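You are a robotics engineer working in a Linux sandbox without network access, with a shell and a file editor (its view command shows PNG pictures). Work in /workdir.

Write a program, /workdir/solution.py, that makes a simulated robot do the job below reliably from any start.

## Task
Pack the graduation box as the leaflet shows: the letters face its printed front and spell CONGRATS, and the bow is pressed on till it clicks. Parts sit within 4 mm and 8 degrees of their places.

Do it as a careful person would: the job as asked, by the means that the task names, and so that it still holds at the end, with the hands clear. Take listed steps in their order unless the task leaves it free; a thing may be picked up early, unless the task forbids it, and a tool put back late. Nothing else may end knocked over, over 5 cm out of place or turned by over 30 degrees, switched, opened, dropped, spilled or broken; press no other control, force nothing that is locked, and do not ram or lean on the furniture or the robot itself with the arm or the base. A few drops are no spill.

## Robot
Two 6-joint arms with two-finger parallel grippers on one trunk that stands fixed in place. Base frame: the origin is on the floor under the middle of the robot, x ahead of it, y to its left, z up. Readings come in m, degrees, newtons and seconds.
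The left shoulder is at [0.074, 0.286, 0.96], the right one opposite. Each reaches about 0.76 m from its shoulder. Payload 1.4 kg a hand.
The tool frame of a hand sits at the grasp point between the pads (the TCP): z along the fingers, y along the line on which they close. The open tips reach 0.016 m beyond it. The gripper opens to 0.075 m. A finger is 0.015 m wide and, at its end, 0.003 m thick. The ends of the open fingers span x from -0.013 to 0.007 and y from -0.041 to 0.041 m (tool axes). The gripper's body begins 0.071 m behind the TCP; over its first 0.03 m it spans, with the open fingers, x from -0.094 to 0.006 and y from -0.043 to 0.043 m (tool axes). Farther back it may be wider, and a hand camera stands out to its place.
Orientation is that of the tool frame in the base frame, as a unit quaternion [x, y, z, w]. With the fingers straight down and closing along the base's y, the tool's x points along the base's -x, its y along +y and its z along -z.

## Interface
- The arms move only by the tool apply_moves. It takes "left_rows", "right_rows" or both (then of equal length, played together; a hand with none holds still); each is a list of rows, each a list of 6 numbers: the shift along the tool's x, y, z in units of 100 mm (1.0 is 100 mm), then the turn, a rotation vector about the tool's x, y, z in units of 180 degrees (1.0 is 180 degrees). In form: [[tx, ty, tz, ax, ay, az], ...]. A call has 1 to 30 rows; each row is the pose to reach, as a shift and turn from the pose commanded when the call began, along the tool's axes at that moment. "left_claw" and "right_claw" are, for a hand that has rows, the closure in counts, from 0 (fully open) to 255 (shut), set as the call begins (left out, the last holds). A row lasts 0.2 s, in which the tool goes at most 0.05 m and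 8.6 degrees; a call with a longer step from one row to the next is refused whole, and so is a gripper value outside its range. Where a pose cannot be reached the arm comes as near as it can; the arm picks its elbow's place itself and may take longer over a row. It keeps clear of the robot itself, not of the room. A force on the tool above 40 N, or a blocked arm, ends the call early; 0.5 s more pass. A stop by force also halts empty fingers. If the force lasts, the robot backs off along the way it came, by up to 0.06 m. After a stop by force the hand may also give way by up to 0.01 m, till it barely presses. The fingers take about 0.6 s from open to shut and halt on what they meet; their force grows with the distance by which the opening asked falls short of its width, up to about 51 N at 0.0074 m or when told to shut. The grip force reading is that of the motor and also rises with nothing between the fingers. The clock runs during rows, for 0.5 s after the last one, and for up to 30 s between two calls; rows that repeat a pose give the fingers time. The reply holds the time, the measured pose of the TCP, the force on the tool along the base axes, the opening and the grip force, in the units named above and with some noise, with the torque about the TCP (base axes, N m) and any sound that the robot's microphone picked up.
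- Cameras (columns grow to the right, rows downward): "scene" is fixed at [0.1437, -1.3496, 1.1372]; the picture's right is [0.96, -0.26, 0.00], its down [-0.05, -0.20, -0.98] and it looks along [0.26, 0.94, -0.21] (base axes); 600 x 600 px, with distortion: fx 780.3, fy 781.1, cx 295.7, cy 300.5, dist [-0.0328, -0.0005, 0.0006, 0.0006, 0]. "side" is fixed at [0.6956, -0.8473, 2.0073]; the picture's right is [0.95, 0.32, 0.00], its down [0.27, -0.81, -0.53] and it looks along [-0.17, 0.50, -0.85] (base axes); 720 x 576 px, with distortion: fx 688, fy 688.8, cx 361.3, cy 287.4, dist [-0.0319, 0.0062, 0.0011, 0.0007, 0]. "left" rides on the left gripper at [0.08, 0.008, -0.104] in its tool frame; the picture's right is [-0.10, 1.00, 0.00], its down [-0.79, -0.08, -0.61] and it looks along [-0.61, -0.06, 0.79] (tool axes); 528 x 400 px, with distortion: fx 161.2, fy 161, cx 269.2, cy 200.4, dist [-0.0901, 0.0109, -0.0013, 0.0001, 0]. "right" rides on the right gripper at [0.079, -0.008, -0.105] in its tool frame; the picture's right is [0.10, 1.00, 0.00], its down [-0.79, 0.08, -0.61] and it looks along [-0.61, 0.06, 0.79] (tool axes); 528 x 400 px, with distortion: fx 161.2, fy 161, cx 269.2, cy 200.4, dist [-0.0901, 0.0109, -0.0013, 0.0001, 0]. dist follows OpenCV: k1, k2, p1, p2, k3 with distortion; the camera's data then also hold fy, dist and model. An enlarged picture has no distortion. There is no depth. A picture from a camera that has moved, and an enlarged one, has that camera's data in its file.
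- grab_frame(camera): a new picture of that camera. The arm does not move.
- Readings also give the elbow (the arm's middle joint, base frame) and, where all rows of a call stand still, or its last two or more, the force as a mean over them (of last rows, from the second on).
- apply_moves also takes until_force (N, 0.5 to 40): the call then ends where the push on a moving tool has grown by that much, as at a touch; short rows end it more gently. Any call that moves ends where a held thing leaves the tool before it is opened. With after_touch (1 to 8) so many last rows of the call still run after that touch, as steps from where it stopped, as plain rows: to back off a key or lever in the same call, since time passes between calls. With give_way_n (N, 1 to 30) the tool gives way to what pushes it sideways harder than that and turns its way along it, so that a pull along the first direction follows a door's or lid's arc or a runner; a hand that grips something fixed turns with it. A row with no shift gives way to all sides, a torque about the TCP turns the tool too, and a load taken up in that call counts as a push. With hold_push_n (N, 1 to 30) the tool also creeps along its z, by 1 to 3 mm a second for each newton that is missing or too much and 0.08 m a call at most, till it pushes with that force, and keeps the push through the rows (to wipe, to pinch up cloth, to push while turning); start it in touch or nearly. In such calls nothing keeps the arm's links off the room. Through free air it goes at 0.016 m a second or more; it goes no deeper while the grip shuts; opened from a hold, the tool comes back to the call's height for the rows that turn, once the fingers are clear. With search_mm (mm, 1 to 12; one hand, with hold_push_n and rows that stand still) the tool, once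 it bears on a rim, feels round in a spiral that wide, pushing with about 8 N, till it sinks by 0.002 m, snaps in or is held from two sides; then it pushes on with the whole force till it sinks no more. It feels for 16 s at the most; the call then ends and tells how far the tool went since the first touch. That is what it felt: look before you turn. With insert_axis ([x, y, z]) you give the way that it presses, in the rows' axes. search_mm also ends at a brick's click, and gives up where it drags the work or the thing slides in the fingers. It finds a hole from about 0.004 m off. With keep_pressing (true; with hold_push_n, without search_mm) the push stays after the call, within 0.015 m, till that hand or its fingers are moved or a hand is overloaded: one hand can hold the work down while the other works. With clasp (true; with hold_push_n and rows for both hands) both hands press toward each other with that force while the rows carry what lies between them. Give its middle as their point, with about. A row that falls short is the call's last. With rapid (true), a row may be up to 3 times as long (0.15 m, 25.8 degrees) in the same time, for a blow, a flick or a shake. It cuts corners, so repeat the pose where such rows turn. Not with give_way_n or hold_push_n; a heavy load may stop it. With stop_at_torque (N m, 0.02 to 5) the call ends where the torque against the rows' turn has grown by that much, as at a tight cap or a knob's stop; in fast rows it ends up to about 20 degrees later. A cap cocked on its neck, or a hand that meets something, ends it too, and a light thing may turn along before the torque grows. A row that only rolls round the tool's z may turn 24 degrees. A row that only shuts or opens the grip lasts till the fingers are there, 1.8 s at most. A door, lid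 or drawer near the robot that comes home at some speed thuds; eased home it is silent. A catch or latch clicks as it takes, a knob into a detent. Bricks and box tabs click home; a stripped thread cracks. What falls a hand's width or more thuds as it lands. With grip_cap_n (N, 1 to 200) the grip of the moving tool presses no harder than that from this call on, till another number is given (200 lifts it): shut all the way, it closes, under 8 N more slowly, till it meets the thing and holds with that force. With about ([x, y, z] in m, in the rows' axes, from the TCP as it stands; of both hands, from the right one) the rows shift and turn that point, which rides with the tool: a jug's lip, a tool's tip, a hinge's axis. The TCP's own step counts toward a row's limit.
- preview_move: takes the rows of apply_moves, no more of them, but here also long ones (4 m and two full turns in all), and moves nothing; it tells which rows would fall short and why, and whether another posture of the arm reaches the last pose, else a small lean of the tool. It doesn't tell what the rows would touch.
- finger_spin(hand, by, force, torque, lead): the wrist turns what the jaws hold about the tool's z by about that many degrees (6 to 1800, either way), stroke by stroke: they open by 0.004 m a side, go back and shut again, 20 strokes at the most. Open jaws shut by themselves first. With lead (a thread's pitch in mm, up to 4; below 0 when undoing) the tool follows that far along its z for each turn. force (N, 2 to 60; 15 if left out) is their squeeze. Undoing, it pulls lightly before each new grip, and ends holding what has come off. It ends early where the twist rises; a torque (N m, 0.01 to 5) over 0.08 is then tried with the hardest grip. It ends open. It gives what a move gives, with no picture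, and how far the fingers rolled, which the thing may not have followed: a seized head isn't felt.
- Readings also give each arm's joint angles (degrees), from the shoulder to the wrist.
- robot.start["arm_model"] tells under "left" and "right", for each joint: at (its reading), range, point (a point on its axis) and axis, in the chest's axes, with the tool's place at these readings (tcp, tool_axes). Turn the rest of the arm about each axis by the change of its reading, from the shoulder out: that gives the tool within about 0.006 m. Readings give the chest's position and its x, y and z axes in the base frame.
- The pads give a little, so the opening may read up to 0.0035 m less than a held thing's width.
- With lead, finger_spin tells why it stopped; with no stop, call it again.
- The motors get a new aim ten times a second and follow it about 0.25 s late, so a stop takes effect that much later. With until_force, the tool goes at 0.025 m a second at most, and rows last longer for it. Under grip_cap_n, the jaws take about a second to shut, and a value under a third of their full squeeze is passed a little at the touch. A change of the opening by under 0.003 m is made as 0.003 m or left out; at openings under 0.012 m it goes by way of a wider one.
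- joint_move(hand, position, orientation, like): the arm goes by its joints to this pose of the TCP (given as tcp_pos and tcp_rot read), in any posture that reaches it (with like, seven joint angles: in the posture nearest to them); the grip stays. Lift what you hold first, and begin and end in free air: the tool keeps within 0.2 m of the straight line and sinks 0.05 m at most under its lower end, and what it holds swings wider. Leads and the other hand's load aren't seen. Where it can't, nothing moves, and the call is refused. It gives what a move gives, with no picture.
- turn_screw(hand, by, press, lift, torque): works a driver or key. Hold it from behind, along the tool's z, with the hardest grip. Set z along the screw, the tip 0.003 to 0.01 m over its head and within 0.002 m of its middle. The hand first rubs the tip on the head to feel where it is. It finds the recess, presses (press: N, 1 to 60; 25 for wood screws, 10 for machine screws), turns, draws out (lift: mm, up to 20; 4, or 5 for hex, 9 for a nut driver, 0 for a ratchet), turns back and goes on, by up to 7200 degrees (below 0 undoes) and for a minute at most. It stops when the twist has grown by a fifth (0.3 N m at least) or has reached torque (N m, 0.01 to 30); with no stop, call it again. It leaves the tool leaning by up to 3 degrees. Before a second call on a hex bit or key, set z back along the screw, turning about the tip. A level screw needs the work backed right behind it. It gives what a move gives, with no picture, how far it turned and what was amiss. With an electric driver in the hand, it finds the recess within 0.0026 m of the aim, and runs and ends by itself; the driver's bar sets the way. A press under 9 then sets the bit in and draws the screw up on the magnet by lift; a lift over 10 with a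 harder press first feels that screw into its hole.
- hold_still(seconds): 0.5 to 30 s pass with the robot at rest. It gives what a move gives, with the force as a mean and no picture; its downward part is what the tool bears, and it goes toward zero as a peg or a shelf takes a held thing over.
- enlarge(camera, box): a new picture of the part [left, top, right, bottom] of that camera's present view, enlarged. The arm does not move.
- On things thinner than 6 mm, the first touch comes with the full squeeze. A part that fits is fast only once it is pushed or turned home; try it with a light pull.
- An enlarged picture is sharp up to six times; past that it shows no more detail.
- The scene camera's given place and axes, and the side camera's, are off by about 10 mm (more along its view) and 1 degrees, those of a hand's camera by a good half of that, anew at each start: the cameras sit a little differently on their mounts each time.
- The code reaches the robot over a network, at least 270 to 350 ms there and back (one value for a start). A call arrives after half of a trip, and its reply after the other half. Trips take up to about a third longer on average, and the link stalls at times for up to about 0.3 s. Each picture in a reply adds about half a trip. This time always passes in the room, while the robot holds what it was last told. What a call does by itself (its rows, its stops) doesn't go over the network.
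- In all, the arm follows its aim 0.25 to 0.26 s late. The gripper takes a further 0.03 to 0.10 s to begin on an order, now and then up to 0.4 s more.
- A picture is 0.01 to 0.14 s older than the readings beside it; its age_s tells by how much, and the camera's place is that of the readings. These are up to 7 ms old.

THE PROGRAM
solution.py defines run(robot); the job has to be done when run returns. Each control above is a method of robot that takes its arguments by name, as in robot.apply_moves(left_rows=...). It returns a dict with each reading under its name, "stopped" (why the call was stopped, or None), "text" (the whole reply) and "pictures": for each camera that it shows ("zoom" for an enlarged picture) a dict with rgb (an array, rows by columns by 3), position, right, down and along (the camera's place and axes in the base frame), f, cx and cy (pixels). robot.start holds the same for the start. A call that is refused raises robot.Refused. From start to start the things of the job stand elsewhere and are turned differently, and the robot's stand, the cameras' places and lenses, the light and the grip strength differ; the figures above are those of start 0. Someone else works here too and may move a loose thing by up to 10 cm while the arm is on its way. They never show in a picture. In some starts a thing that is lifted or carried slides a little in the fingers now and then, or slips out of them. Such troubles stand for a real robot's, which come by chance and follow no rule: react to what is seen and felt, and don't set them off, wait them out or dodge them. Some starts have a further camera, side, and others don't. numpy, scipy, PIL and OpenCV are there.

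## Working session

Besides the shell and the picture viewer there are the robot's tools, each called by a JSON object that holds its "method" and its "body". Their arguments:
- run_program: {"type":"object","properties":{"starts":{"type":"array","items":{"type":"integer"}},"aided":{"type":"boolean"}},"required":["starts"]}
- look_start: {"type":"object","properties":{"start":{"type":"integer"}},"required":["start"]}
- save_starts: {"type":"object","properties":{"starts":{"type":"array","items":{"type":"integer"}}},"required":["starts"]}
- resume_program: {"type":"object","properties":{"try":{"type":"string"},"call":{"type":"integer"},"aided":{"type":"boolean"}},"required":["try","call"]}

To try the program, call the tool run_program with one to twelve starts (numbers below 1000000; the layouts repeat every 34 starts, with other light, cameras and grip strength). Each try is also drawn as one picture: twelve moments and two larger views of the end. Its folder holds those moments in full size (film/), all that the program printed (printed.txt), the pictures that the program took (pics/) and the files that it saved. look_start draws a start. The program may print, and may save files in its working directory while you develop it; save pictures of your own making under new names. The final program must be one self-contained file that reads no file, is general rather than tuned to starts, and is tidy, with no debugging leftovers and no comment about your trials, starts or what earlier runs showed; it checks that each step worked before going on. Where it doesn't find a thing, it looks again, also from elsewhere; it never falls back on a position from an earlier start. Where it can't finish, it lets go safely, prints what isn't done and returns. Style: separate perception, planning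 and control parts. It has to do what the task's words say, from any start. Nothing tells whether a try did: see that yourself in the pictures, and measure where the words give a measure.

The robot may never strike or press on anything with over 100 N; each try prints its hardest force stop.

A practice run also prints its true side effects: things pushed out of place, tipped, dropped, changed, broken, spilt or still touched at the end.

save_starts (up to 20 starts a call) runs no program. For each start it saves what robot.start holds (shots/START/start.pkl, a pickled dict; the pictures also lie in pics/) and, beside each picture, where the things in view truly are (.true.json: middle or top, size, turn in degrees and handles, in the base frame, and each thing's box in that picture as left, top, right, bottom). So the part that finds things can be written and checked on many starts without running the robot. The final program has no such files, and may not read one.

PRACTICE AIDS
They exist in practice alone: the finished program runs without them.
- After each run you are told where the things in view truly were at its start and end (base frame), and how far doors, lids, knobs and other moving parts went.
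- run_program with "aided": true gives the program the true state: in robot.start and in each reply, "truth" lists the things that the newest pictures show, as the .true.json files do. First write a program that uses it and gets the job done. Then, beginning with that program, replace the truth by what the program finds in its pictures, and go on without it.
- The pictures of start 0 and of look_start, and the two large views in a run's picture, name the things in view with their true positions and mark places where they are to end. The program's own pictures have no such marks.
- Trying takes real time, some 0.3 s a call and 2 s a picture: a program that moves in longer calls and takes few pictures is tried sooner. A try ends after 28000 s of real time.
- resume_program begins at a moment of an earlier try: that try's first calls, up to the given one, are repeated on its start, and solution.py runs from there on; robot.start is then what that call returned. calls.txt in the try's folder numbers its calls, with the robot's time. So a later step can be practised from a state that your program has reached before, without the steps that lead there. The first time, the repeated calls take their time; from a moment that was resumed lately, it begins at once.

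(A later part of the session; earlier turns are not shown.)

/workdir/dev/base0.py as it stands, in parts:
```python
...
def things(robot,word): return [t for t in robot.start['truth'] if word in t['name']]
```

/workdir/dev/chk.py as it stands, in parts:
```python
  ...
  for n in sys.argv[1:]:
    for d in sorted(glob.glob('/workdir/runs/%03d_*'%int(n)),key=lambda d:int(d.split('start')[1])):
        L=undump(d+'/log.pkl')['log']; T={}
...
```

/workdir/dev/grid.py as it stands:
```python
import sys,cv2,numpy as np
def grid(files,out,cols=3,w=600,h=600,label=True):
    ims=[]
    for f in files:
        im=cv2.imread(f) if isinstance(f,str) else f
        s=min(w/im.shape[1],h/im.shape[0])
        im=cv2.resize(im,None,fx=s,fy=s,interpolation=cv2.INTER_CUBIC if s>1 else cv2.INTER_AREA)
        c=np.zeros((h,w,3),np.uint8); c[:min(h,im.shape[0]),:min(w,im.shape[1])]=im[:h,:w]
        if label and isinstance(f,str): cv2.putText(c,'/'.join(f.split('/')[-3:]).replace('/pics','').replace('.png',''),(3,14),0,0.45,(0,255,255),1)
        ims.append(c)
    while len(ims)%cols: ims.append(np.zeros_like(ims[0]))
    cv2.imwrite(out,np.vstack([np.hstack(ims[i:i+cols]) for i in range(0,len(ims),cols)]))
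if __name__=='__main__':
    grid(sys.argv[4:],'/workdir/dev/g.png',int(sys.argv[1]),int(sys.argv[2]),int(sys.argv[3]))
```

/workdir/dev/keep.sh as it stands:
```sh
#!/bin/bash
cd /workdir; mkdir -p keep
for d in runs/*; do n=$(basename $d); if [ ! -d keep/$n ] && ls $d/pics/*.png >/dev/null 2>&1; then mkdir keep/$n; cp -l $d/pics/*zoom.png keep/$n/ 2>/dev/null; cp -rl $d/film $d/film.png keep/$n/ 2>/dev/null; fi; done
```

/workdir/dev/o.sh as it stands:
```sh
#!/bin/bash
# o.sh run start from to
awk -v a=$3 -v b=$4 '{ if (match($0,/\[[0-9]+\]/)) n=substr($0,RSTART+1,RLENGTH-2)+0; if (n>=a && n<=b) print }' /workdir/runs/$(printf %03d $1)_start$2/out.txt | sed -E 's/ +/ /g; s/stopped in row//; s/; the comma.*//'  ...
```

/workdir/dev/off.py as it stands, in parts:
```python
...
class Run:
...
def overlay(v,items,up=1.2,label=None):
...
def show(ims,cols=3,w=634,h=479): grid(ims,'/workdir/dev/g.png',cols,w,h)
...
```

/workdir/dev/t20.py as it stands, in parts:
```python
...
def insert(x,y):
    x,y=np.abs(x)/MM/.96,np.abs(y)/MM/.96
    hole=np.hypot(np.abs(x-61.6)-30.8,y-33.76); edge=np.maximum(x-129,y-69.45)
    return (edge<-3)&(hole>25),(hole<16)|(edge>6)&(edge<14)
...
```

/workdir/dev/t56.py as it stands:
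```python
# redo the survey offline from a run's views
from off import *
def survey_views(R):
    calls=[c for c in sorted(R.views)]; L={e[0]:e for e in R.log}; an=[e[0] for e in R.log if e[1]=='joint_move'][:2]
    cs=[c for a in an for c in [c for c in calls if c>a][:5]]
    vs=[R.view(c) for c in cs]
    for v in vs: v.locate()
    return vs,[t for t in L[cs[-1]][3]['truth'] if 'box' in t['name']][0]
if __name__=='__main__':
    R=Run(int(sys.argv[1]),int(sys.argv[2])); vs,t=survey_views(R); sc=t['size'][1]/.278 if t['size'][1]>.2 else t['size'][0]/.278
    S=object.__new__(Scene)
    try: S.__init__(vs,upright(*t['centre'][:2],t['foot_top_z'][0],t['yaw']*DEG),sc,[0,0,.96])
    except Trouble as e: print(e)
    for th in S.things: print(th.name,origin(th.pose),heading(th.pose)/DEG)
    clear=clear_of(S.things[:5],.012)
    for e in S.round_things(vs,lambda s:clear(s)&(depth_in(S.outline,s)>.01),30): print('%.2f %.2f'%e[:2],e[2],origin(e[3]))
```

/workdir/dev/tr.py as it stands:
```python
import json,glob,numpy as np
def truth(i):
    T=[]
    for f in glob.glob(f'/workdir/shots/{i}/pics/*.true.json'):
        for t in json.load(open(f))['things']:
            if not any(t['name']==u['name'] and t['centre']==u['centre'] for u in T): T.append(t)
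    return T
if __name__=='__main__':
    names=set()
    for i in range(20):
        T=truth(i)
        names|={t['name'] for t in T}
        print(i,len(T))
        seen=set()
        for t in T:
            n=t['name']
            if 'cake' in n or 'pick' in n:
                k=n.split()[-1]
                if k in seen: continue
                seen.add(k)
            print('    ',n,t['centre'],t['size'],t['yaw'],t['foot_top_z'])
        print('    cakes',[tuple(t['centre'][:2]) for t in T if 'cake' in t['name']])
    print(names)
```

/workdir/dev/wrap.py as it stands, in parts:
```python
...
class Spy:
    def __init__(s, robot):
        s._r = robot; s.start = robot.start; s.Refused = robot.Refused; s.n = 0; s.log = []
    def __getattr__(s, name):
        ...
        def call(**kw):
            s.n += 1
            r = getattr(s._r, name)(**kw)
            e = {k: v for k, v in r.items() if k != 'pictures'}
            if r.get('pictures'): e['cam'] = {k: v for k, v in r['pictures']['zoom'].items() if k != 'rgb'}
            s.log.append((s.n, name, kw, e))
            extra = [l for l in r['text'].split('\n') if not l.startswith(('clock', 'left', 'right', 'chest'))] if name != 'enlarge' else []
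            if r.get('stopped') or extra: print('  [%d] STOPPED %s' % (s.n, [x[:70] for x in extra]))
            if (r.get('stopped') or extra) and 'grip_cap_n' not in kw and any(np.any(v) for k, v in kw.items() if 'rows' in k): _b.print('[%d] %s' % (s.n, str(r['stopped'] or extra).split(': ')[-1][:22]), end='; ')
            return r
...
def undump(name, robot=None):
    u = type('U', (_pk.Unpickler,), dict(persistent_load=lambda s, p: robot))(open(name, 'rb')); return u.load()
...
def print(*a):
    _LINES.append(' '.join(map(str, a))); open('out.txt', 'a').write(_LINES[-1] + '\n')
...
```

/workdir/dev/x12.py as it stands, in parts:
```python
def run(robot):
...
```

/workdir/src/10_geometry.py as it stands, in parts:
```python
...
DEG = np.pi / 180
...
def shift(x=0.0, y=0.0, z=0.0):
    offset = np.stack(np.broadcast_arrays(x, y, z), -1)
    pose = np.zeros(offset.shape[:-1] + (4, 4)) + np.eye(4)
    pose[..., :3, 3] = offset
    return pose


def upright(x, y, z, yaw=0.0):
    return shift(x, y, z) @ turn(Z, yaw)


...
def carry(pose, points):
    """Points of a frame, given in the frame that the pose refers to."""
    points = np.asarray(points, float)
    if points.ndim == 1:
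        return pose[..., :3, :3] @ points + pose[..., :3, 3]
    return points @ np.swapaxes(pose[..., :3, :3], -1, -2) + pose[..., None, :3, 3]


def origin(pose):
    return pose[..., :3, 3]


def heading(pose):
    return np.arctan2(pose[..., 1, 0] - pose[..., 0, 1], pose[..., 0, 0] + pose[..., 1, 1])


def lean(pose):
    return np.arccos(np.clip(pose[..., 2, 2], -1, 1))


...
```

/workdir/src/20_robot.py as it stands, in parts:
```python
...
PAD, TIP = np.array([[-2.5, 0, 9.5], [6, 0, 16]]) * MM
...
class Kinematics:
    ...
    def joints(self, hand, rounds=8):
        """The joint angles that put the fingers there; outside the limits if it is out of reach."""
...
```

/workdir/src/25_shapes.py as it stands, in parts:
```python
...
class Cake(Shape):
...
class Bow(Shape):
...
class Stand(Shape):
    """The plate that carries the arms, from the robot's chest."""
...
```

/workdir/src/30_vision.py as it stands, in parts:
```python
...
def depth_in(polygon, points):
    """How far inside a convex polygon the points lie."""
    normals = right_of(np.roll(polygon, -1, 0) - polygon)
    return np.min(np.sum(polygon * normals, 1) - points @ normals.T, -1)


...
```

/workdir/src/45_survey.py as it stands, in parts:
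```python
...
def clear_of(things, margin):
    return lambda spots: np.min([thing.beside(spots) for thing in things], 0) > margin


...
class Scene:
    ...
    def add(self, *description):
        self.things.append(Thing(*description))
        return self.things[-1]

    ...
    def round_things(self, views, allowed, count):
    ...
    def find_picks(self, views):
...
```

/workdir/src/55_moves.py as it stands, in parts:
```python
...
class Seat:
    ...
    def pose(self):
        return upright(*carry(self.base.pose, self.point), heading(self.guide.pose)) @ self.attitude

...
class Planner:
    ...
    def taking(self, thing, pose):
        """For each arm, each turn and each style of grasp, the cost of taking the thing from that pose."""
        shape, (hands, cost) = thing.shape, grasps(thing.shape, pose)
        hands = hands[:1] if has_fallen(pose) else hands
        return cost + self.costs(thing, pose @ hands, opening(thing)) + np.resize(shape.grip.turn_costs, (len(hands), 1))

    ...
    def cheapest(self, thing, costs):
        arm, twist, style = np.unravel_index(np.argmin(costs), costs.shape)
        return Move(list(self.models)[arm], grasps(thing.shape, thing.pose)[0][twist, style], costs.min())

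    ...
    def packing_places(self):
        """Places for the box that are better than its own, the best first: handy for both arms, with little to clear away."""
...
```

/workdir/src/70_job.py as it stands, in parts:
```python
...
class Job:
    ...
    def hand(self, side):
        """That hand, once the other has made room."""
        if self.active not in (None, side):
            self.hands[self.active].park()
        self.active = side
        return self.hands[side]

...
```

{"method": "run_program", "body": {"starts": [9,17,18,19], "aided": true}}

```text
start 9: the program ran to its end; ended at 3376 s after 1956 calls; force stops 0; side effects: none; picture: runs/066_start9/film.png
truly, at the start (base frame, m): graduation gift box middle [0.588, 0.105, 0.744], turned -88.0 degrees; card insert middle [0.752, -0.272, 0.749], turned -59.0 degrees; chocolate bite cake middle [0.511, 0.412, 0.751], turned -68.0 degrees; lemon bite cake middle [0.485, 0.504, 0.751], turned 177.0 degrees; red velvet bite cake middle [0.736, 0.09, 0.751], turned -50.0 degrees; lemon bite cake middle [0.471, 0.572, 0.751], turned 12.0 degrees; lemon bite cake middle [0.396, 0.487, 0.751], turned 121.0 degrees; red velvet bite cake middle [0.626, 0.309, 0.751], turned -30.0 degrees; lemon bite cake middle [0.477, 0.306, 0.751], turned -171.0 degrees; chocolate bite cake middle [0.406, 0.28, 0.751], turned -22.0 degrees; red letter pick middle [0.452, -0.206, 0.763], turned -107.0 degrees; orange letter pick middle [0.488, -0.271, 0.763], turned -107.0 degrees; yellow letter pick middle [0.481, -0.108, 0.763], turned -107.0 degrees; green letter pick middle [0.518, -0.172, 0.763], turned -107.0 degrees; teal letter pick middle [0.437, -0.256, 0.763], turned -107.0 degrees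; blue letter pick middle [0.532, -0.123, 0.763], turned -107.0 degrees
truly, at the end (base frame, m): graduation gift box middle [0.474, 0.11, 0.744], turned -87.0 degrees; card insert middle [0.474, 0.11, 0.753], turned -88.0 degrees; chocolate bite cake middle [0.444, 0.016, 0.755], turned -112.0 degrees; lemon bite cake middle [0.442, 0.078, 0.755], turned 151.0 degrees; red velvet bite cake middle [0.44, 0.14, 0.755], turned -64.0 degrees; lemon bite cake middle [0.512, 0.021, 0.755], turned -57.0 degrees; lemon bite cake middle [0.435, 0.2, 0.755], turned 84.0 degrees; red velvet bite cake middle [0.508, 0.081, 0.755], turned -62.0 degrees; lemon bite cake middle [0.507, 0.143, 0.755], turned -154.0 degrees; chocolate bite cake middle [0.503, 0.203, 0.755], turned -22.0 degrees; red letter pick middle [0.505, 0.204, 0.782], turned -86.0 degrees; orange letter pick middle [0.506, 0.145, 0.782], turned -87.0 degrees; yellow letter pick middle [0.509, 0.081, 0.782], turned -87.0 degrees; green letter pick middle [0.511, 0.022, 0.782], turned 94.0 degrees; teal letter pick middle [0.434, 0.2, 0.782], turned -87.0 degrees; blue letter pick middle [0.438, 0.14, 0.782], turned -84.0 degrees
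drop chocol 0; [111] lost chocolate cake; drop insert 0; [185] lost insert; drop red ve 0; [331] lost red velvet cake; drop lemon  0; [525] lost lemon cake; drop pick G 90; [740] lost pick G; [761] the held thing left th; [762] lost pick G; [810] lost lemon cake; [872] lost pick G; [1127] lost lemon cake; drop pick A 7; [1348] lost pick A; [1472] lost pick T; [1544] lost pick T; drop pick S None; [1659] lost pick S; drop lid None; [1856] lost lid; [1866] lost lid; [1898] lost lid; [1951] snap']; DONE

start 17: the program ran to its end; ended at 606 s after 220 calls; force stops 0; side effects: grad bow on the floor; picture: runs/066_start17/film.png
truly, at the start (base frame, m): graduation gift box middle [0.606, 0.0, 0.745], turned -78.0 degrees; card insert middle [0.67, -0.336, 0.75], turned -82.0 degrees; chocolate bite cake middle [0.421, 0.213, 0.752], turned -79.0 degrees; lemon bite cake middle [0.413, 0.357, 0.752], turned -120.0 degrees; red velvet bite cake middle [0.529, 0.298, 0.752], turned 166.0 degrees; lemon bite cake middle [0.734, 0.064, 0.752], turned 4.0 degrees; lemon bite cake middle [0.395, 0.456, 0.752], turned -94.0 degrees; red velvet bite cake middle [0.499, 0.179, 0.752], turned -145.0 degrees; lemon bite cake middle [0.41, 0.142, 0.752], turned -155.0 degrees; chocolate bite cake middle [0.485, 0.514, 0.752], turned 112.0 degrees; red letter pick middle [0.495, -0.308, 0.764], turned -67.0 degrees; orange letter pick middle [0.561, -0.333, 0.764], turned -67.0 degrees; yellow letter pick middle [0.457, -0.218, 0.764], turned -67.0 degrees; green letter pick middle [0.523, -0.243, 0.764], turned -67.0 degrees; teal letter pick middle [0.514, -0.353, 0.764], turned -67.0 degrees; blue letter pick middle [0.503, -0.198, 0.764], turned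 -67.0 degrees
truly, at the end (base frame, m): graduation gift box middle [0.606, 0.0, 0.745], turned -78.0 degrees; card insert middle [0.67, -0.336, 0.75], turned -82.0 degrees; chocolate bite cake middle [0.421, 0.213, 0.752], turned -79.0 degrees; lemon bite cake middle [0.413, 0.357, 0.752], turned -120.0 degrees; red velvet bite cake middle [0.529, 0.298, 0.752], turned 166.0 degrees; lemon bite cake middle [0.734, 0.064, 0.752], turned 4.0 degrees; lemon bite cake middle [0.395, 0.456, 0.752], turned -94.0 degrees; red velvet bite cake middle [0.499, 0.179, 0.752], turned -145.0 degrees; lemon bite cake middle [0.376, 0.166, 0.752], turned -148.0 degrees; chocolate bite cake middle [0.485, 0.514, 0.752], turned 112.0 degrees; red letter pick middle [0.495, -0.308, 0.764], turned -67.0 degrees; orange letter pick middle [0.561, -0.333, 0.764], turned -67.0 degrees; yellow letter pick middle [0.457, -0.218, 0.764], turned -67.0 degrees; green letter pick middle [0.523, -0.243, 0.764], turned -67.0 degrees; teal letter pick middle [0.514, -0.353, 0.764], turned -67.0 degrees; blue letter pick middle [0.503, -0.198, 0.764], turned -67.0 degrees
[90] lost lemon cake; drop lemon  0; [125] lost lemon cake; [150] thud']; drop bow None; [152] lost bow; TROUBLE the bow was not found again

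start 18: the program ran to its end; ended at 337 s after 151 calls; force stops 0; side effects: none; picture: runs/066_start18/film.png
truly, at the start (base frame, m): graduation gift box middle [0.517, -0.081, 0.746], turned 107.0 degrees; card insert middle [0.599, -0.416, 0.751], turned -119.0 degrees; chocolate bite cake middle [0.328, 0.026, 0.754], turned 110.0 degrees; lemon bite cake middle [0.206, 0.325, 0.754], turned 26.0 degrees; red velvet bite cake middle [0.297, 0.13, 0.754], turned -116.0 degrees; lemon bite cake middle [0.301, 0.322, 0.754], turned 17.0 degrees; lemon bite cake middle [0.245, 0.026, 0.754], turned -156.0 degrees; red velvet bite cake middle [0.431, 0.488, 0.754], turned -79.0 degrees; lemon bite cake middle [0.305, 0.218, 0.754], turned 92.0 degrees; chocolate bite cake middle [0.222, 0.205, 0.754], turned -78.0 degrees; red letter pick middle [0.324, -0.378, 0.765], turned -88.0 degrees; orange letter pick middle [0.378, -0.426, 0.765], turned -88.0 degrees; yellow letter pick middle [0.32, -0.279, 0.765], turned -88.0 degrees; green letter pick middle [0.374, -0.326, 0.765], turned -88.0 degrees; teal letter pick middle [0.326, -0.428, 0.765], turned -88.0 degrees; blue letter pick middle [0.372, -0.276, 0.765], turned -88.0 degrees
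truly, at the end (base frame, m): graduation gift box middle [0.517, -0.081, 0.746], turned 107.0 degrees; card insert middle [0.599, -0.416, 0.751], turned -119.0 degrees; chocolate bite cake middle [0.328, 0.026, 0.754], turned 110.0 degrees; lemon bite cake middle [0.206, 0.325, 0.754], turned 26.0 degrees; red velvet bite cake middle [0.297, 0.13, 0.754], turned -116.0 degrees; lemon bite cake middle [0.301, 0.322, 0.754], turned 17.0 degrees; lemon bite cake middle [0.245, 0.026, 0.754], turned -156.0 degrees; red velvet bite cake middle [0.431, 0.488, 0.754], turned -79.0 degrees; lemon bite cake middle [0.305, 0.218, 0.754], turned 92.0 degrees; chocolate bite cake middle [0.222, 0.205, 0.754], turned -78.0 degrees; red letter pick middle [0.324, -0.378, 0.765], turned -88.0 degrees; orange letter pick middle [0.378, -0.426, 0.765], turned -88.0 degrees; yellow letter pick middle [0.32, -0.279, 0.765], turned -88.0 degrees; green letter pick middle [0.374, -0.326, 0.765], turned -88.0 degrees; teal letter pick middle [0.326, -0.428, 0.765], turned -88.0 degrees; blue letter pick middle [0.372, -0.276, 0.765], turned -88.0 degrees
TROUBLE a cake or the bow was not found

start 19: the program ran to its end; ended at 2513 s after 1418 calls; force stops 1, the hardest at 40 N; side effects: none; picture: runs/066_start19/film.png
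truly, at the start (base frame, m): graduation gift box middle [0.607, 0.054, 0.746], turned -88.0 degrees; card insert middle [0.655, -0.239, 0.751], turned -86.0 degrees; chocolate bite cake middle [0.496, 0.406, 0.754], turned -90.0 degrees; lemon bite cake middle [0.421, 0.144, 0.754], turned 78.0 degrees; red velvet bite cake middle [0.42, 0.258, 0.754], turned 133.0 degrees; lemon bite cake middle [0.447, 0.562, 0.754], turned -12.0 degrees; lemon bite cake middle [0.432, 0.337, 0.754], turned -15.0 degrees; red velvet bite cake middle [0.442, 0.469, 0.754], turned -13.0 degrees; lemon bite cake middle [0.522, 0.248, 0.754], turned -14.0 degrees; chocolate bite cake middle [0.597, 0.249, 0.754], turned 3.0 degrees; red letter pick middle [0.479, -0.254, 0.766], turned -84.0 degrees; orange letter pick middle [0.537, -0.299, 0.766], turned -84.0 degrees; yellow letter pick middle [0.468, -0.154, 0.766], turned -84.0 degrees; green letter pick middle [0.526, -0.199, 0.766], turned -84.0 degrees; teal letter pick middle [0.484, -0.305, 0.766], turned -84.0 degrees; blue letter pick middle [0.521, -0.148, 0.766], turned -84.0 degrees
truly, at the end (base frame, m): graduation gift box middle [0.515, 0.059, 0.746], turned -77.0 degrees; card insert middle [0.514, 0.059, 0.755], turned -76.0 degrees; chocolate bite cake middle [0.525, 0.155, 0.758], turned -142.0 degrees; lemon bite cake middle [0.567, -0.02, 0.758], turned 64.0 degrees; red velvet bite cake middle [0.475, 0.08, 0.758], turned 125.0 degrees; lemon bite cake middle [0.488, 0.023, 0.758], turned -85.0 degrees; lemon bite cake middle [0.539, 0.096, 0.758], turned -9.0 degrees; red velvet bite cake middle [0.554, 0.039, 0.758], turned -145.0 degrees; lemon bite cake middle [0.459, 0.139, 0.758], turned -59.0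 degrees; chocolate bite cake middle [0.502, -0.036, 0.758], turned -99.0 degrees; red letter pick middle [0.525, 0.155, 0.784], turned -77.0 degrees; orange letter pick middle [0.539, 0.096, 0.784], turned 103.0 degrees; yellow letter pick middle [0.554, 0.039, 0.784], turned -78.0 degrees; green letter pick middle [0.568, -0.02, 0.784], turned -75.0 degrees; teal letter pick middle [0.487, 0.132, 0.765], turned -23.0 degrees; blue letter pick middle [0.521, -0.149, 0.766], turned -84.0 degrees
0] 1, the hardest at 40 N; [1271] 1, the hardest at 40 N; [1273] 1, the hardest at 40 N; [1274] 1, the hardest at 40 N; [1276] 1, the hardest at 40 N; [1278] 1, the hardest at 40 N; [1279] 1, the hardest at 40 N; [1281] 1, the hardest at 40 N; [1283] 1, the hardest at 40 N; [1285] 1, the hardest at 40 N; [1286] 1, the hardest at 40 N; [1287] 1, the hardest at 40 N; [1290] 1, the hardest at 40 N; [1291] 1, the hardest at 40 N; [1293] 1, the hardest at 40 N; [1297] 1, the hardest at 40 N; [1298] 1, the hardest at 40 N; [1302] 1, the hardest at 40 N; [1303] 1, the hardest at 40 N; [1305] 1, the hardest at 40 N; [1306] 1, the hardest at 40 N; [1308] 1, the hardest at 40 N; [1309] 1, the hardest at 40 N; [1311] 1, the hardest at 40 N; [1313] 1, the hardest at 40 N; [1315] 1, the hardest at 40 N; [1317] 1, the hardest at 40 N; [1319] 1, the hardest at 40 N; [1320] 1, the hardest at 40 N; [1321] 1, the hardest at 40 N; [1324] 1, the hardest at 40 N; [1325] 1, the hardest at 40 N; [1327] 1, the hardest at 40 N; [1331] 1, the hardest at 40 N; [1332] 1, the hardest at 40 N; [1336] 1, the hardest at 40 N; [1337] 1, the hardest at 40 N; [1338] 1, the hardest at 40 N; [1342] 1, the hardest at 40 N; [1343] 1, the hardest at 40 N; [1345] 1, the hardest at 40 N; [1346] 1, the hardest at 40 N; [1348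] 1, the hardest at 40 N; [1349] 1, the hardest at 40 N; [1351] 1, the hardest at 40 N; [1354] 1, the hardest at 40 N; [1355] 1, the hardest at 40 N; [1356] 1, the hardest at 40 N; [1357] 1, the hardest at 40 N; [1358] 1, the hardest at 40 N; [1360] 1, the hardest at 40 N; [1362] 1, the hardest at 40 N; [1364] 1, the hardest at 40 N; [1366] 1, the hardest at 40 N; [1367] 1, the hardest at 40 N; [1368] 1, the hardest at 40 N; [1371] 1, the hardest at 40 N; [1372] 1, the hardest at 40 N; [1374] 1, the hardest at 40 N; [1378] 1, the hardest at 40 N; [1379] 1, the hardest at 40 N; [1383] 1, the hardest at 40 N; [1384] 1, the hardest at 40 N; [1385] 1, the hardest at 40 N; [1389] 1, the hardest at 40 N; [1390] 1, the hardest at 40 N; [1391] 1, the hardest at 40 N; [1395] 1, the hardest at 40 N; [1396] 1, the hardest at 40 N; [1398] 1, the hardest at 40 N; [1399] 1, the hardest at 40 N; [1401] 1, the hardest at 40 N; [1402] 1, the hardest at 40 N; [1403] lost pick R; [1404] 1, the hardest at 40 N; [1406] 1, the hardest at 40 N; [1407] 1, the hardest at 40 N; [1409] 1, the hardest at 40 N; [1413] 1, the hardest at 40 N; [1416] 1, the hardest at 40 N; TROUBLE the pick R is out of reach
```

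```bash
cd /workdir/dev && sed -i "s/('clock', 'left', 'right', 'chest')/('clock', 'left', 'right', 'chest', 'force stops')/" wrap.py; grep -m2 "hardest" ../runs/066_start19/out.txt | cut -c1-200; cat > t107.py <<'E'
from t56 import *
R=Run(int(sys.argv[1]),int(sys.argv[2])); vs,t=survey_views(R); sc=max(t['size'])/.278
S=object.__new__(Scene)
try: S.__init__(vs,upright(*t['centre'][:2],t['foot_top_z'][0],t['yaw']*DEG),sc,[0,0,.96])
except Trouble as e: print(e)
print([(th.name,origin(th.pose)[:2].round(2)) for th in S.things[:5]], S.outline.min(0))
clear=clear_of(S.things[:5],.012)
for e in S.round_things(vs,lambda s:clear(s)&(depth_in(S.outline,s)>.01),30)[:13]: print('%.2f %.2f'%(e.score,e.icing),np.round(e.tint,2),origin(e.pose)[:2])
show([overlay(v,[],0.6) for v in vs],5,316,240)
E
python3 t107.py 66 18
```

```text
  [1099] STOPPED ['stops so far: 1, the hardest at 40 N', 'stopped in row 4 (right hand): the force on the tool passed its limit ']
  [1100] STOPPED ['stops so far: 1, the hardest at 40 N']
a cake or the bow was not found
[('box', array([ 0.52, -0.08])), ('insert', array([ 0.6 , -0.41])), ('rack', array([ 0.35, -0.35])), ('lid', array([0.44, 0.29])), ('leaflet', array([ 0.69, -0.02]))] [ 0.169 -0.797]
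1.00 0.14 [1.05 0.8  0.1 ] [ 0.355 -0.041]
0.99 0.48 [1.11 0.73 0.19] [0.244 0.031]
0.99 0.64 [1.17 0.75 0.18] [0.304 0.22 ]
0.98 0.65 [1.15 0.74 0.17] [0.295 0.325]
0.88 0.76 [0.17 0.1  0.07] [0.223 0.211]
0.85 0.73 [0.5  0.14 0.15] [0.295 0.13 ]
0.81 0.73 [0.51 0.15 0.11] [0.427 0.484]
0.79 0.84 [0.19 0.12 0.09] [0.325 0.025]
0.51 0.07 [0.23 0.24 0.24] [0.439 0.613]
0.49 0.02 [0.14 0.14 0.13] [ 0.499 -0.632]
0.45 0.03 [0.97 0.76 0.37] [ 0.55  -0.329]
0.38 0.06 [0.23 0.24 0.23] [0.433 0.667]
0.37 0.03 [0.14 0.14 0.14] [ 0.628 -0.611]
```

View /workdir/dev/g.png

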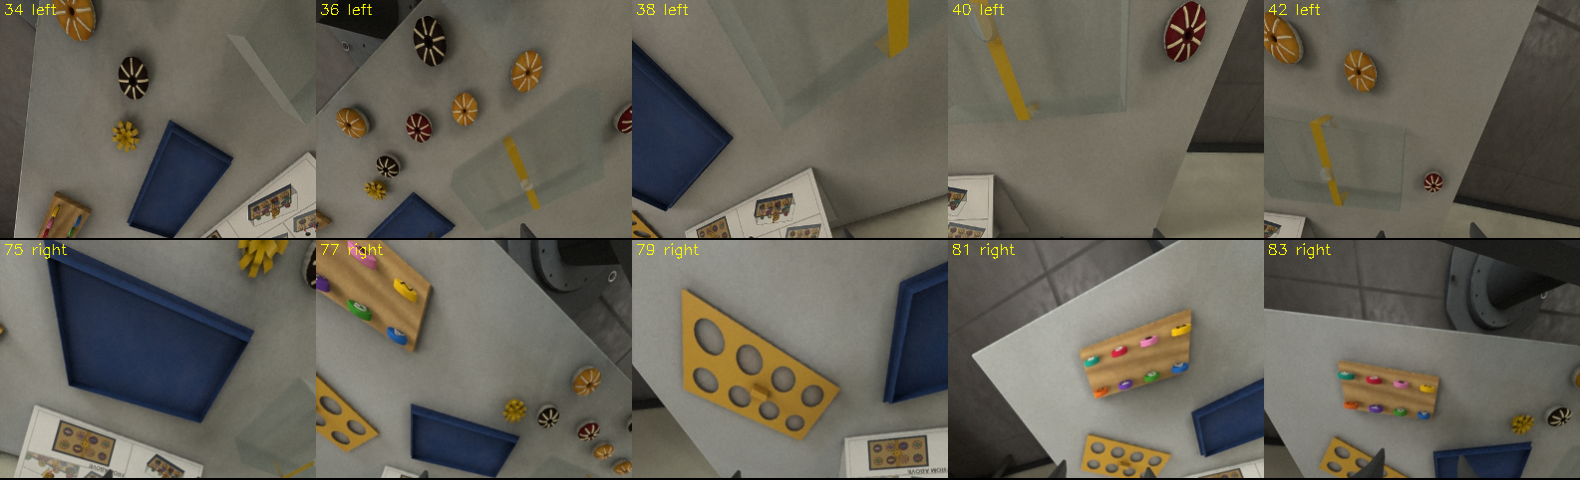

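```bash
cd /workdir/dev && cat > t108.py <<'E'
from t56 import *
R=Run(66,18); vs,t=survey_views(R); sc=max(t['size'])/.278
S=object.__new__(Scene)
try: S.__init__(vs,upright(*t['centre'][:2],t['foot_top_z'][0],t['yaw']*DEG),sc,[0,0,.96])
except Trouble as e: pass
T=R.log[80][3]['truth']
S.cakes=[S.add(c['name'],Cake(sc),upright(*c['centre'][:2],S.table,(c['yaw']+22.5)*DEG)) for c in T if 'cake' in c['name']]
S.bow=S.add('bow',Bow(sc),upright(.355,-.041,S.table)); S.picks=S.find_picks(vs); S.add('stand',Stand(),shift(0,0,.96))
P=Planner(S,{'left':vs[0].model,'right':vs[-1].model})
def rep(c):
    tk=P.taking(c,c.pose); mv=P.cheapest(c,tk); h=c.pose@mv.grasp
    return '%s L %.1f R %.1f tilt %d J %s'%(origin(c.pose)[:2],tk[0].min(),tk[1].min(),(np.pi-lean(h))/DEG,(P.models[mv.side].joints(h)/DEG).round())
if __name__=='__main__':
  for c in S.cakes: print(rep(c))
  G=P.packing_places(); print(len(G) and (origin(G[0]),heading(G[0])/DEG))
  c=S.cakes[0]; S.things=[c,S.things[-1]]
  for x in (0.17,0.19,0.21,0.23,0.26):
    out=[]
    for y in np.arange(0,0.61,0.06):
        c.pose=upright(x,y,S.table); tk=P.taking(c,c.pose); out.append('%4.0f/%-3.0f'%(tk[0].min(),tk[1].min()))
    print(x,*out)
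E
python3 t108.py; python3 - <<'E'
import sys; sys.path.insert(0,'/workdir/dev')
from tr import truth
import numpy as np
for s in range(20):
    T=truth(s); T=T if isinstance(T,list) else list(T.values())
    C=np.array([t['centre'] for t in T if 'cake' in t['name']]); B=[t for t in T if 'box' in t['name']][0]['centre']
    print(s,'%.2f: %.2f-%.2f y%.2f'%(B[0],C[:,0].min(),C[:,0].max(),C[:,1].max()),end=' | ')
E
```

```text
[0.328 0.026] L 0.0 R 0.0 tilt 4 J [47. 42. 97. 33. 88. -4.]
[0.206 0.325] L 2.6 R 19.8 tilt 4 J [ -9.   1. 160.  10.  88.  -8.]
[0.297 0.13 ] L 0.1 R 1.2 tilt 4 J [ 38.  26. 125.  21.  88. -14.]
[0.301 0.322] L 0.2 R 7.8 tilt 8 J [ -4.  15. 143.  11.  87. -13.]
[0.245 0.026] L 0.4 R 1.0 tilt 4 J [ 60.  33. 114.  26.  86. -32.]
[0.431 0.488] L 0.0 R inf tilt 4 J [-28.  47.  88.  37.  89.   2.]
[0.305 0.218] L 0.1 R 2.2 tilt 8 J [ 20.  18. 138.  12.  88.  -4.]
[0.222 0.205] L 2.3 R 3.5 tilt 4 J [ 30.   9. 151.  12.  90.  16.]
0
0.17  inf/inf  inf/inf  inf/inf  inf/inf  inf/inf  inf/inf  inf/inf    7/inf    1/inf    0/inf    0/inf
0.19    5/5      4/6      3/6      3/8      3/11     4/14     3/inf    2/inf    0/inf    0/inf    0/inf
0.21    3/3      3/4      2/4      2/5      2/6      2/11     2/17     2/inf    1/inf    0/inf    0/inf
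0.23    1/1      0/1      1/2      1/2      2/3      2/4      2/6      1/inf    1/inf    0/inf    0/inf
0.26    0/0      0/1      0/1      0/2      0/3      1/4      0/7      0/inf    0/inf    0/inf    0/inf
0 0.52: 0.32-0.67 y0.41 | 1 0.50: 0.31-0.64 y0.56 | 2 0.63: 0.41-0.60 y0.47 | 3 0.54: 0.36-0.69 y0.50 | 4 0.50: 0.38-0.63 y0.38 | 5 0.63: 0.46-0.74 y0.57 | 6 0.59: 0.41-0.59 y0.51 | 7 0.64: 0.37-0.47 y0.44 | 8 0.58: 0.35-0.51 y0.45 | 9 0.59: 0.40-0.74 y0.57 | 10 0.60: 0.39-0.64 y0.49 | 11 0.60: 0.35-0.49 y0.55 | 12 0.42: 0.23-0.56 y0.47 | 13 0.44: 0.26-0.57 y0.46 | 14 0.54: 0.39-0.55 y0.46 | 15 0.59: 0.36-0.72 y0.45 | 16 0.58: 0.33-0.43 y0.54 | 17 0.61: 0.40-0.73 y0.51 | 18 0.52: 0.21-0.43 y0.49 | 19 0.61: 0.42-0.60 y0.56 | 
```

```bash
cd /workdir/dev && cat > t109.py <<'E'
from off import *
R=Run(66,17); job=undump(R.d+'/job84.pkl'); sc=job.scene; print(sc.outline[sc.outline[:,0]<0.4].round(2).tolist(), origin(sc.bow.pose))
for m in R.moves:
    if 138<m['call']<153: h=job.arms[m['side']].model.hand(m['q']); print(m['call'],m['side'],carry(h,PAD),'%.3f'%depth_in(sc.outline,carry(h,PAD)[:2]))
E
python3 t109.py; ./o.sh 66 19 1040 1130 120 | grep -v "stops so far: 1, the hardest at 40 N'\]" | head -60
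```

```text
[1043] seen pick G ['0.92/25/64', '0.55/44/131', '0.46/52/58', '0.32/57/89'] 71
[1049] seen pick G ['0.49/68/50', '0.43/99/87', '0.24/58/95', '0.00/40/119'] 71
[1055] seen pick G ['0.90/73/74', '0.93/67/22', '0.50/16/123', '0.36/127/91'] 71
[1056] again pick G sup 0.89 n 63 d 0.4 -0.1 -4.4 | 2.1 -2.0 0.3 | truth -0.7 -3.6 -0.3 yaw 85.1
== pick G right tilt 103 cost 8.3 lean 74 hand 27 -> table lean 74
[1059] locate pick G sup 0.86 n 91 d 0.5 2.8 -5.0 | 4.0 1.4 2.1 | truth -0.8 -0.6 -0.9 yaw 89.8
[1061] locate pick G sup 0.90 n 90 d 0.9 -2.7 0.7 | 1.7 0.4 1.7 | truth -0.4 -3.3 0.2 yaw -87.7
[1063] down pick G err -0.5 0.4 -0.7 | 0.1 -0.1 0.1 gap 39.1 grip 0.0 F -0.4 -0.3 1.4 J3 67
[1065] locate pick G sup 0.91 n 68 d 0.7 -0.4 0.8 | -1.4 2.1 3.1 | truth -0.5 -3.0 0.2 yaw -83.7
[1066] gripped pick G err 0.4 -0.1 -0.2 | 0.8 -2.7 -2.7 gap 6.9 grip 39.4 F 0.5 -0.9 0.8 J3 67
[1071] hold pick G sup 0.89 n 61 d -2.5 -1.0 -1.2 | 3.1 -2.8 -2.5 | truth -6.0 -3.3 2.1 yaw -78.9
[1071] miss pick G max 1.6 z 79.3 79.3
[1072] hover pick G err 1.9 -0.7 0.6 | -0.2 -0.3 0.1 gap 6.9 grip 39.3 F -2.2 1.1 0.6 J3 98
[1074] hold pick G sup 0.87 n 55 d -1.9 0.2 -2.1 | 3.2 -3.4 -2.8 | truth -6.0 -4.4 1.9 yaw -76.4
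[1074] miss pick G max 2.4 z -0.6 -0.6
[1075] seated pick G err 3.1 -0.2 1.2 | 0.1 -0.7 0.2 gap 6.9 grip 38.6 F -2.9 1.3 1.5 J3 98
[1077] hold pick G sup 0.88 n 56 d -1.8 0.4 -0.8 | 2.0 -0.6 -2.8 | truth -5.4 -3.7 2.2 yaw -76.6
[1077] miss pick G max 3.3 z 2.3 2.3
[1080] locate pick G sup 0.96 n 138 d 0.3 0.1 -7.3 | 9.3 -2.6 0.7 | truth -4.3 -2.3 0.7 yaw -89.1
[1080] result pick G 348.5 -207.3 -22.7 yaw -44.2 False
== pick G right tilt 52 cost 8.2 lean 67 hand -15 -> chocolate cake lean 0
[1084] locate pick G sup 0.94 n 109 d 1.1 -0.5 -2.3 | 3.4 -1.2 -0.2 | truth -3.4 -3.4 -0.4 yaw -88.8
[1086] locate pick G sup 0.92 n 136 d 0.5 -2.5 3.5 | -4.5 3.4 1.0 | truth -2.7 -5.0 1.2 yaw -87.4
[1088] down pick G err 1.5 -0.3 12.5 | 0.0 -0.2 0.4 gap 38.0 grip 0.1 F 0.9 -0.3 8.1 J3 61
[1090] locate pick G sup 0.83 n 139 d 0.8 -0.3 -0.3 | 0.6 1.9 1.7 | truth -2.1 -5.0 0.7 yaw -84.3
[1092] locate pick G sup 0.77 n 133 d -1.3 0.3 -0.8 | 1.1 0.6 0.5 | truth -3.5 -4.8 0.1 yaw -83.0
[1094] down pick G err 2.5 0.9 11.1 | 0.0 -0.2 0.3 gap 38.4 grip 1.6 F -5.5 1.7 9.9 J3 59
[1096] locate pick G sup 0.73 n 139 d 1.5 0.1 0.7 | 1.0 1.5 1.6 | truth -2.3 -4.6 0.9 yaw -80.2
[1098] locate pick G sup 0.74 n 133 d -1.2 0.3 -0.4 | 0.6 0.4 0.3 | truth -3.5 -4.3 0.6 yaw -79.5
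 [1099] STOPPED ['stops so far: 1, the hardest at 40 N', ' 4 (right hand): the force on the tool passed its limit ']
== pick G right tilt 53 cost 9.6 lean 68 hand -15 -> chocolate cake lean 0
[1104] locate pick G sup 0.77 n 111 d -0.9 1.8 -3.9 | 2.9 -3.4 -2.1 | truth -4.3 -3.3 -1.8 yaw -82.6
[1106] locate pick G sup 0.80 n 134 d 1.2 -0.1 1.2 | -0.0 -0.3 -0.0 | truth -3.1 -3.4 -0.6 yaw -82.9
[1108] down pick G err -2.0 -0.7 3.2 | 0.0 0.4 -0.0 gap 38.0 grip 0.5 F -1.3 -0.1 3.0 J3 64
[1110] locate pick G sup 0.83 n 140 d 0.3 -1.1 1.6 | -1.3 2.0 1.3 | truth -2.9 -4.1 0.2 yaw -80.9
[1111] gripped pick G err -2.3 -0.1 2.9 | 1.6 -1.4 -1.1 gap 6.9 grip 42.6 F 0.4 0.2 2.4 J3 64
[1117] hold pick G sup 0.81 n 75 d 0.5 1.0 -4.7 | 1.8 0.1 -0.9 | truth 2.8 -1.2 4.6 yaw -89.7
[1118] locate box sup 0.75 n 165 d 0.1 0.0 0.9 | -0.0 -0.1 0.2 | truth -0.4 -2.2 2.6 yaw -89.7
[1119] locate chocolate sup 0.71 n 189 d -0.1 0.9 -0.7 | 0.5 0.3 1.0 | truth 0.8 -0.4 1.8 yaw -21.1
[1119] miss pick G max 1.9 z 14.0 14.0
[1120] hover pick G err -0.6 0.1 -0.5 | 0.1 0.1 -0.2 gap 6.9 grip 42.8 F 0.7 0.1 0.9 J3 93
[1122] hold pick G sup 0.89 n 79 d -12.2 3.1 -3.3 | 3.8 15.1 -0.6 | truth -4.4 0.1 4.6 yaw -89.0
[1123] locate box sup 0.77 n 171 d -1.0 -0.1 -0.3 | -0.0 -0.1 0.0 | truth -1.5 -2.2 2.3 yaw -89.6
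[1124] locate chocolate sup 0.66 n 175 d 0.5 -0.0 -0.1 | 0.4 0.3 0.5 | truth 0.3 -0.4 1.3 yaw -20.5
[1124] miss pick G max 13.1 z 1.3 1.3
[1126] hover pick G err 0.5 -0.2 0.2 | 0.1 -0.2 0.1 gap 6.9 grip 43.3 F -1.5 -1.6 0.9 J3 106
[1128] hold pick G sup 0.97 n 74 d 0.6 -0.2 0.0 | -0.4 -0.7 0.9 | truth -3.8 0.1 4.0 yaw -88.3
[1129] locate box sup 0.78 n 157 d -0.7 0.2 0.5 | 0.1 -0.1 0.2 | truth -2.1 -2.1 2.8 yaw -89.4
[1130] locate chocolate sup 0.55 n 153 d 2.0 -0.3 -0.2 | 0.3 0.4 1.2 | truth 2.1 -0.5 1.6 yaw -19.1
[1130] miss pick G max 1.1 z -0.5 -0.5Traceback (most recent call last):
  File "/workdir/dev/t109.py", line 2, in <module>
    R=Run(66,17); job=undump(R.d+'/job84.pkl'); sc=job.scene; print(sc.outline[sc.outline[:,0]<0.4].round(2).tolist(), origin(sc.bow.pose))
                      ~~~~~~^^^^^^^^^^^^^^^^^^
  File "<string>", line 2606, in undump
FileNotFoundError: [Errno 2] No such file or directory: '/workdir/runs/066_start17/job84.pkl'
```

```bash
cd /workdir/dev && sed -i "s#undump(R.d+'/job84.pkl')#undump(glob.glob(R.d+'/job*.pkl')[0])#" t109.py; python3 t109.py; cat > story.py <<'E'
# story.py run start from to : one short line per event
import sys,re
n,st,a,b=map(int,sys.argv[1:5]); c=0; out=[]; cnt={}
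for l in open('/workdir/runs/%03d_start%d/out.txt'%(n,st)):
    m=re.match(r'\s*\[(\d+)\]',l); c=int(m.group(1)) if m else c
    if not a<=c<=b: continue
    l=re.sub(r' +',' ',l.strip()); k=l.split()[1] if len(l.split())>1 else ''
    if k in ('down','hover','seated'): out.append(k[0])
    elif l.startswith('=='): out.append('\n%d '%c+l[3:].replace('tilt ','t').replace('cost ','c')+' ')
    elif k=='result': out.append(' '+l.split()[-1])
    elif k=='LOST': out.append(' [%d]LOST %s'%(c,' '.join(l.split()[2:4])))
    elif k=='DROP': out.append(' DROP')
    elif k=='seen': out.append('?')
    elif k=='again': out.append(' again:'+l.split('sup ')[1][:4])
    elif k=='STOPPED' and 'passed its limit' in l: out.append(' [%d]FORCE'%c)
    elif k=='STOPPED' and ('blocked' in l or 'out of reach' in l): out.append(' [%d]BLOCKED'%c)
print(''.join(out))
E
python3 story.py 66 19 0 2000;  python3 story.py 66 9 700 2000
```

```text
[[0.32, 0.58], [0.31, 0.58], [0.31, 0.54], [0.39, -0.17]] [ 0.462 -0.009  0.734]
140 right [ 0.465 -0.008  0.795] 0.095
142 right [ 0.465 -0.009  0.772] 0.095
143 right [ 0.465 -0.011  0.752] 0.094
144 right [ 0.465 -0.012  0.752] 0.094
147 right [ 0.464 -0.013  0.791] 0.093
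149 right [ 0.431 -0.408  0.791] 0.016
150 right [ 0.447 -0.416  0.792] 0.031

0 lemon cake left t8 c0.3 lean 0 hand 8 -> table lean 0 dhs
125 box left t20 c0.6 d
141 insert right t36 c3.6 d DROP [161]LOST insert again:0.96
168 insert left t32 c3.1 lean 4 hand 27 -> box lean 0 dhs True
194 chocolate cake left t12 c0.4 dhs True
225 lemon cake left t20 c1.6 d DROP [250]LOST lemon cake? again:0.84
258 lemon cake left t20 c1.6 dhs True
288 red velvet cake left t28 c1.4 d DROP [316]LOST red velvet? again:0.92
324 red velvet cake left t44 c6.7 lean 83 hand 40 -> table lean 25 dhs False
352 red velvet cake left t28 c1.3 dhs True
383 lemon cake left t36 c2.4 dhs True
414 lemon cake left t8 c0.3 dhs True
445 red velvet cake left t8 c0.3 dhs True
476 lemon cake left t20 c1.7 dhs True
507 chocolate cake left t28 c1.4 d DROP [535]LOST chocolate cake? again:0.92
543 chocolate cake left t46 c12.2 lean 82 hand 36 -> table lean 25 dhs False
570 chocolate cake left t28 c1.5 dhs True
601 pick C right t54 c6.0 dhhhshsshhhshshshshhhhhss False
776 pick C left t16 c2.5 dhss True
811 pick O right t48 c4.4 d DROP [831]LOST pick O? again:0.99
839 pick O right t73 c11.2 lean 90 hand 32 -> table lean 90 dhs False
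862 pick O right t50 c9.2 lean 89 hand 48 -> lemon cake lean 0 dhsshhhss False
925 pick O left t24 c1.5 dhhhss True
972 pick N right t40 c3.4 dhss True
1006 pick G right t36 c2.7 d [1020]LOST pick G? again:0.34? again:0.43 again:0.29 again:0.43??? again:0.89
1056 pick G right t103 c8.3 lean 74 hand 27 -> table lean 74 dhs False
1080 pick G right t52 c8.2 lean 67 hand -15 -> chocolate cake lean 0 dd [1099]FORCE
1100 pick G right t53 c9.6 lean 68 hand -15 -> chocolate cake lean 0 dhhshhhhhhhshhhshhshhhhss False
1279 pick G left t44 c4.8 dhss True
1313 pick R right t44 c4.1 dhhss False
1359 pick R right t44 c3.9 dhhhss [1403]LOST pick R again:0.92? again:0.94
hhss True
720 pick G right t32 c2.5 d DROP [740]LOST pick G? again:0.87
748 pick G right t94 c7.4 lean 89 hand 8 -> table lean 90 d [762]LOST pick G? again:0.99
770 pick G right t66 c10.9 lean 89 hand -24 -> lemon cake lean 0 dddhh [810]LOST lemon cake again:0.98? again:0.85hhhhshs [872]LOST pick G? again:0.96
880 pick G right t70 c13.6 lean 90 hand -24 -> lemon cake lean 0 ddd
901 pick G right t91 c8.1 lean 94 hand 0 -> table lean 90 dhs False
926 pick G right t54 c5.9 lean 89 hand -36 -> lemon cake lean 0 dhss True
959 pick R right t54 c7.4 dhhhhshhhshhshhshshshhhs [1127]LOST lemon cake again:0.97? again:0.86hhhhshhhhhshhshshhhss
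1284 pick R left t4 c2.1 dhhhss True
1331 pick A right t40 c4.4 d DROP [1348]LOST pick A? again:0.83
1356 pick A left t44 c3.8 dhss True
1391 pick T right t28 c2.4 dhhhhhhhhss [1472]LOST pick T again:0.97? again:1.00
1486 pick T left t55 c7.8 lean 89 hand -35 -> lemon cake lean 0 dhhhhshs [1544]LOST pick T? again:0.94
1552 pick T left t94 c8.8 lean 90 hand 8 -> table lean 90 dhs False
1575 pick T left t48 c9.2 lean 90 hand 44 -> lemon cake lean 0 dhss False
1608 pick T right t28 c2.3 dhss True
1644 pick S right t20 c1.6 d DROP [1659]LOST pick S? again:0.92
1667 pick S right t20 c1.7 dhhhhss True
1728 pick O left t16 c0.4 d
1747 pick R left t4 c0.1 d
1763 pick T left t8 c0.4 d
1791 pick N left t20 c0.7 d
1806 pick G left t28 c1.1 d
1822 pick T left t8 c0.4 d
1838 lid left t52 c5.7 lean 0 hand 52 -> table lean 0 d DROP [1856]LOST lid again:0.96
1861 lid left t40 c8.2  [1866]LOST lid again:0.94
1871 lid left t40 c8.2 dhs [1898]LOST lid again:0.22 again:0.43 again:0.17 again:0.20 again:0.67
1911 bow left t12 c0.3 dhs Trued
```

```bash
cd /workdir/dev && cat > t110.py <<'E'
import subprocess,re,sys,glob,collections
S=collections.defaultdict(list)
for n in sys.argv[2:]:
  for d in glob.glob('/workdir/runs/%03d_*'%int(n)):
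    o=subprocess.run(['python3','story.py',n,d.split('start')[1],'0','9999'],capture_output=True,text=True).stdout
    for l in o.split('\n'):
        m=re.match(r'\d+ (.*) (left|right) t(\d+) c[\d.]+ (d.*)',l)
        if m and sys.argv[1] in m.group(1) and 'h' in m.group(4).split()[0]: S[int(m.group(3))].append(m.group(4).split()[0].replace('dhss' if sys.argv[1]=='pick' else 'dhs','.')[:14]+('' if 'True' in l else '!'))
for k in sorted(S): print(k,*S[k])
E
python3 t110.py pick 62 64 66; python3 t110.py cake 62 64 66; python3 t110.py lid 62 64 65 66;  python3 t110.py insert 62 63 64 65 66
```

```text
4 . dhhss . . dhhhss . . dhhhss
8 . . . .
12 dhhss . dhhhss .
16 . dhhhhss dhhhss .
20 . . dhhhss dhhss . dhhhhss
24 . dhhhss . dhhhss
28 dhhss dhhss . . . dhhss dhhhhhhhhss! .
32 dhhshhhhss . dhhshss
36 dhhhss
40 dhhshhshhhsh! dhhhhss dhhhss .
44 . dhhss! dhhhss! .
48 dhhss
52 dhhss dhhss
54 dhhhshsshhhshs! dhhhhshhhshhsh!
4 . .! .! . dhhs . dhhhs
8 dhhhhs . . . . . .
12 . . . . . . .
16 . . . . .! . . .
20 . . . . . .
24 dhhs dhhs . . . . .
28 . dhhs . . .
32 . dhhhs dhhhs . . dhhhs . dhhhs dhhs
36 . . . .
40 . dhhhhs
44 .
48 .
54 .
56 dhhhshs
24 . .
28 dhhhshhhs
32 .
36 .hs
40 .!
16 dhhs
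28 . .
32 . dhhhs .
36 dhhs . . .
44 .
54 .!
```

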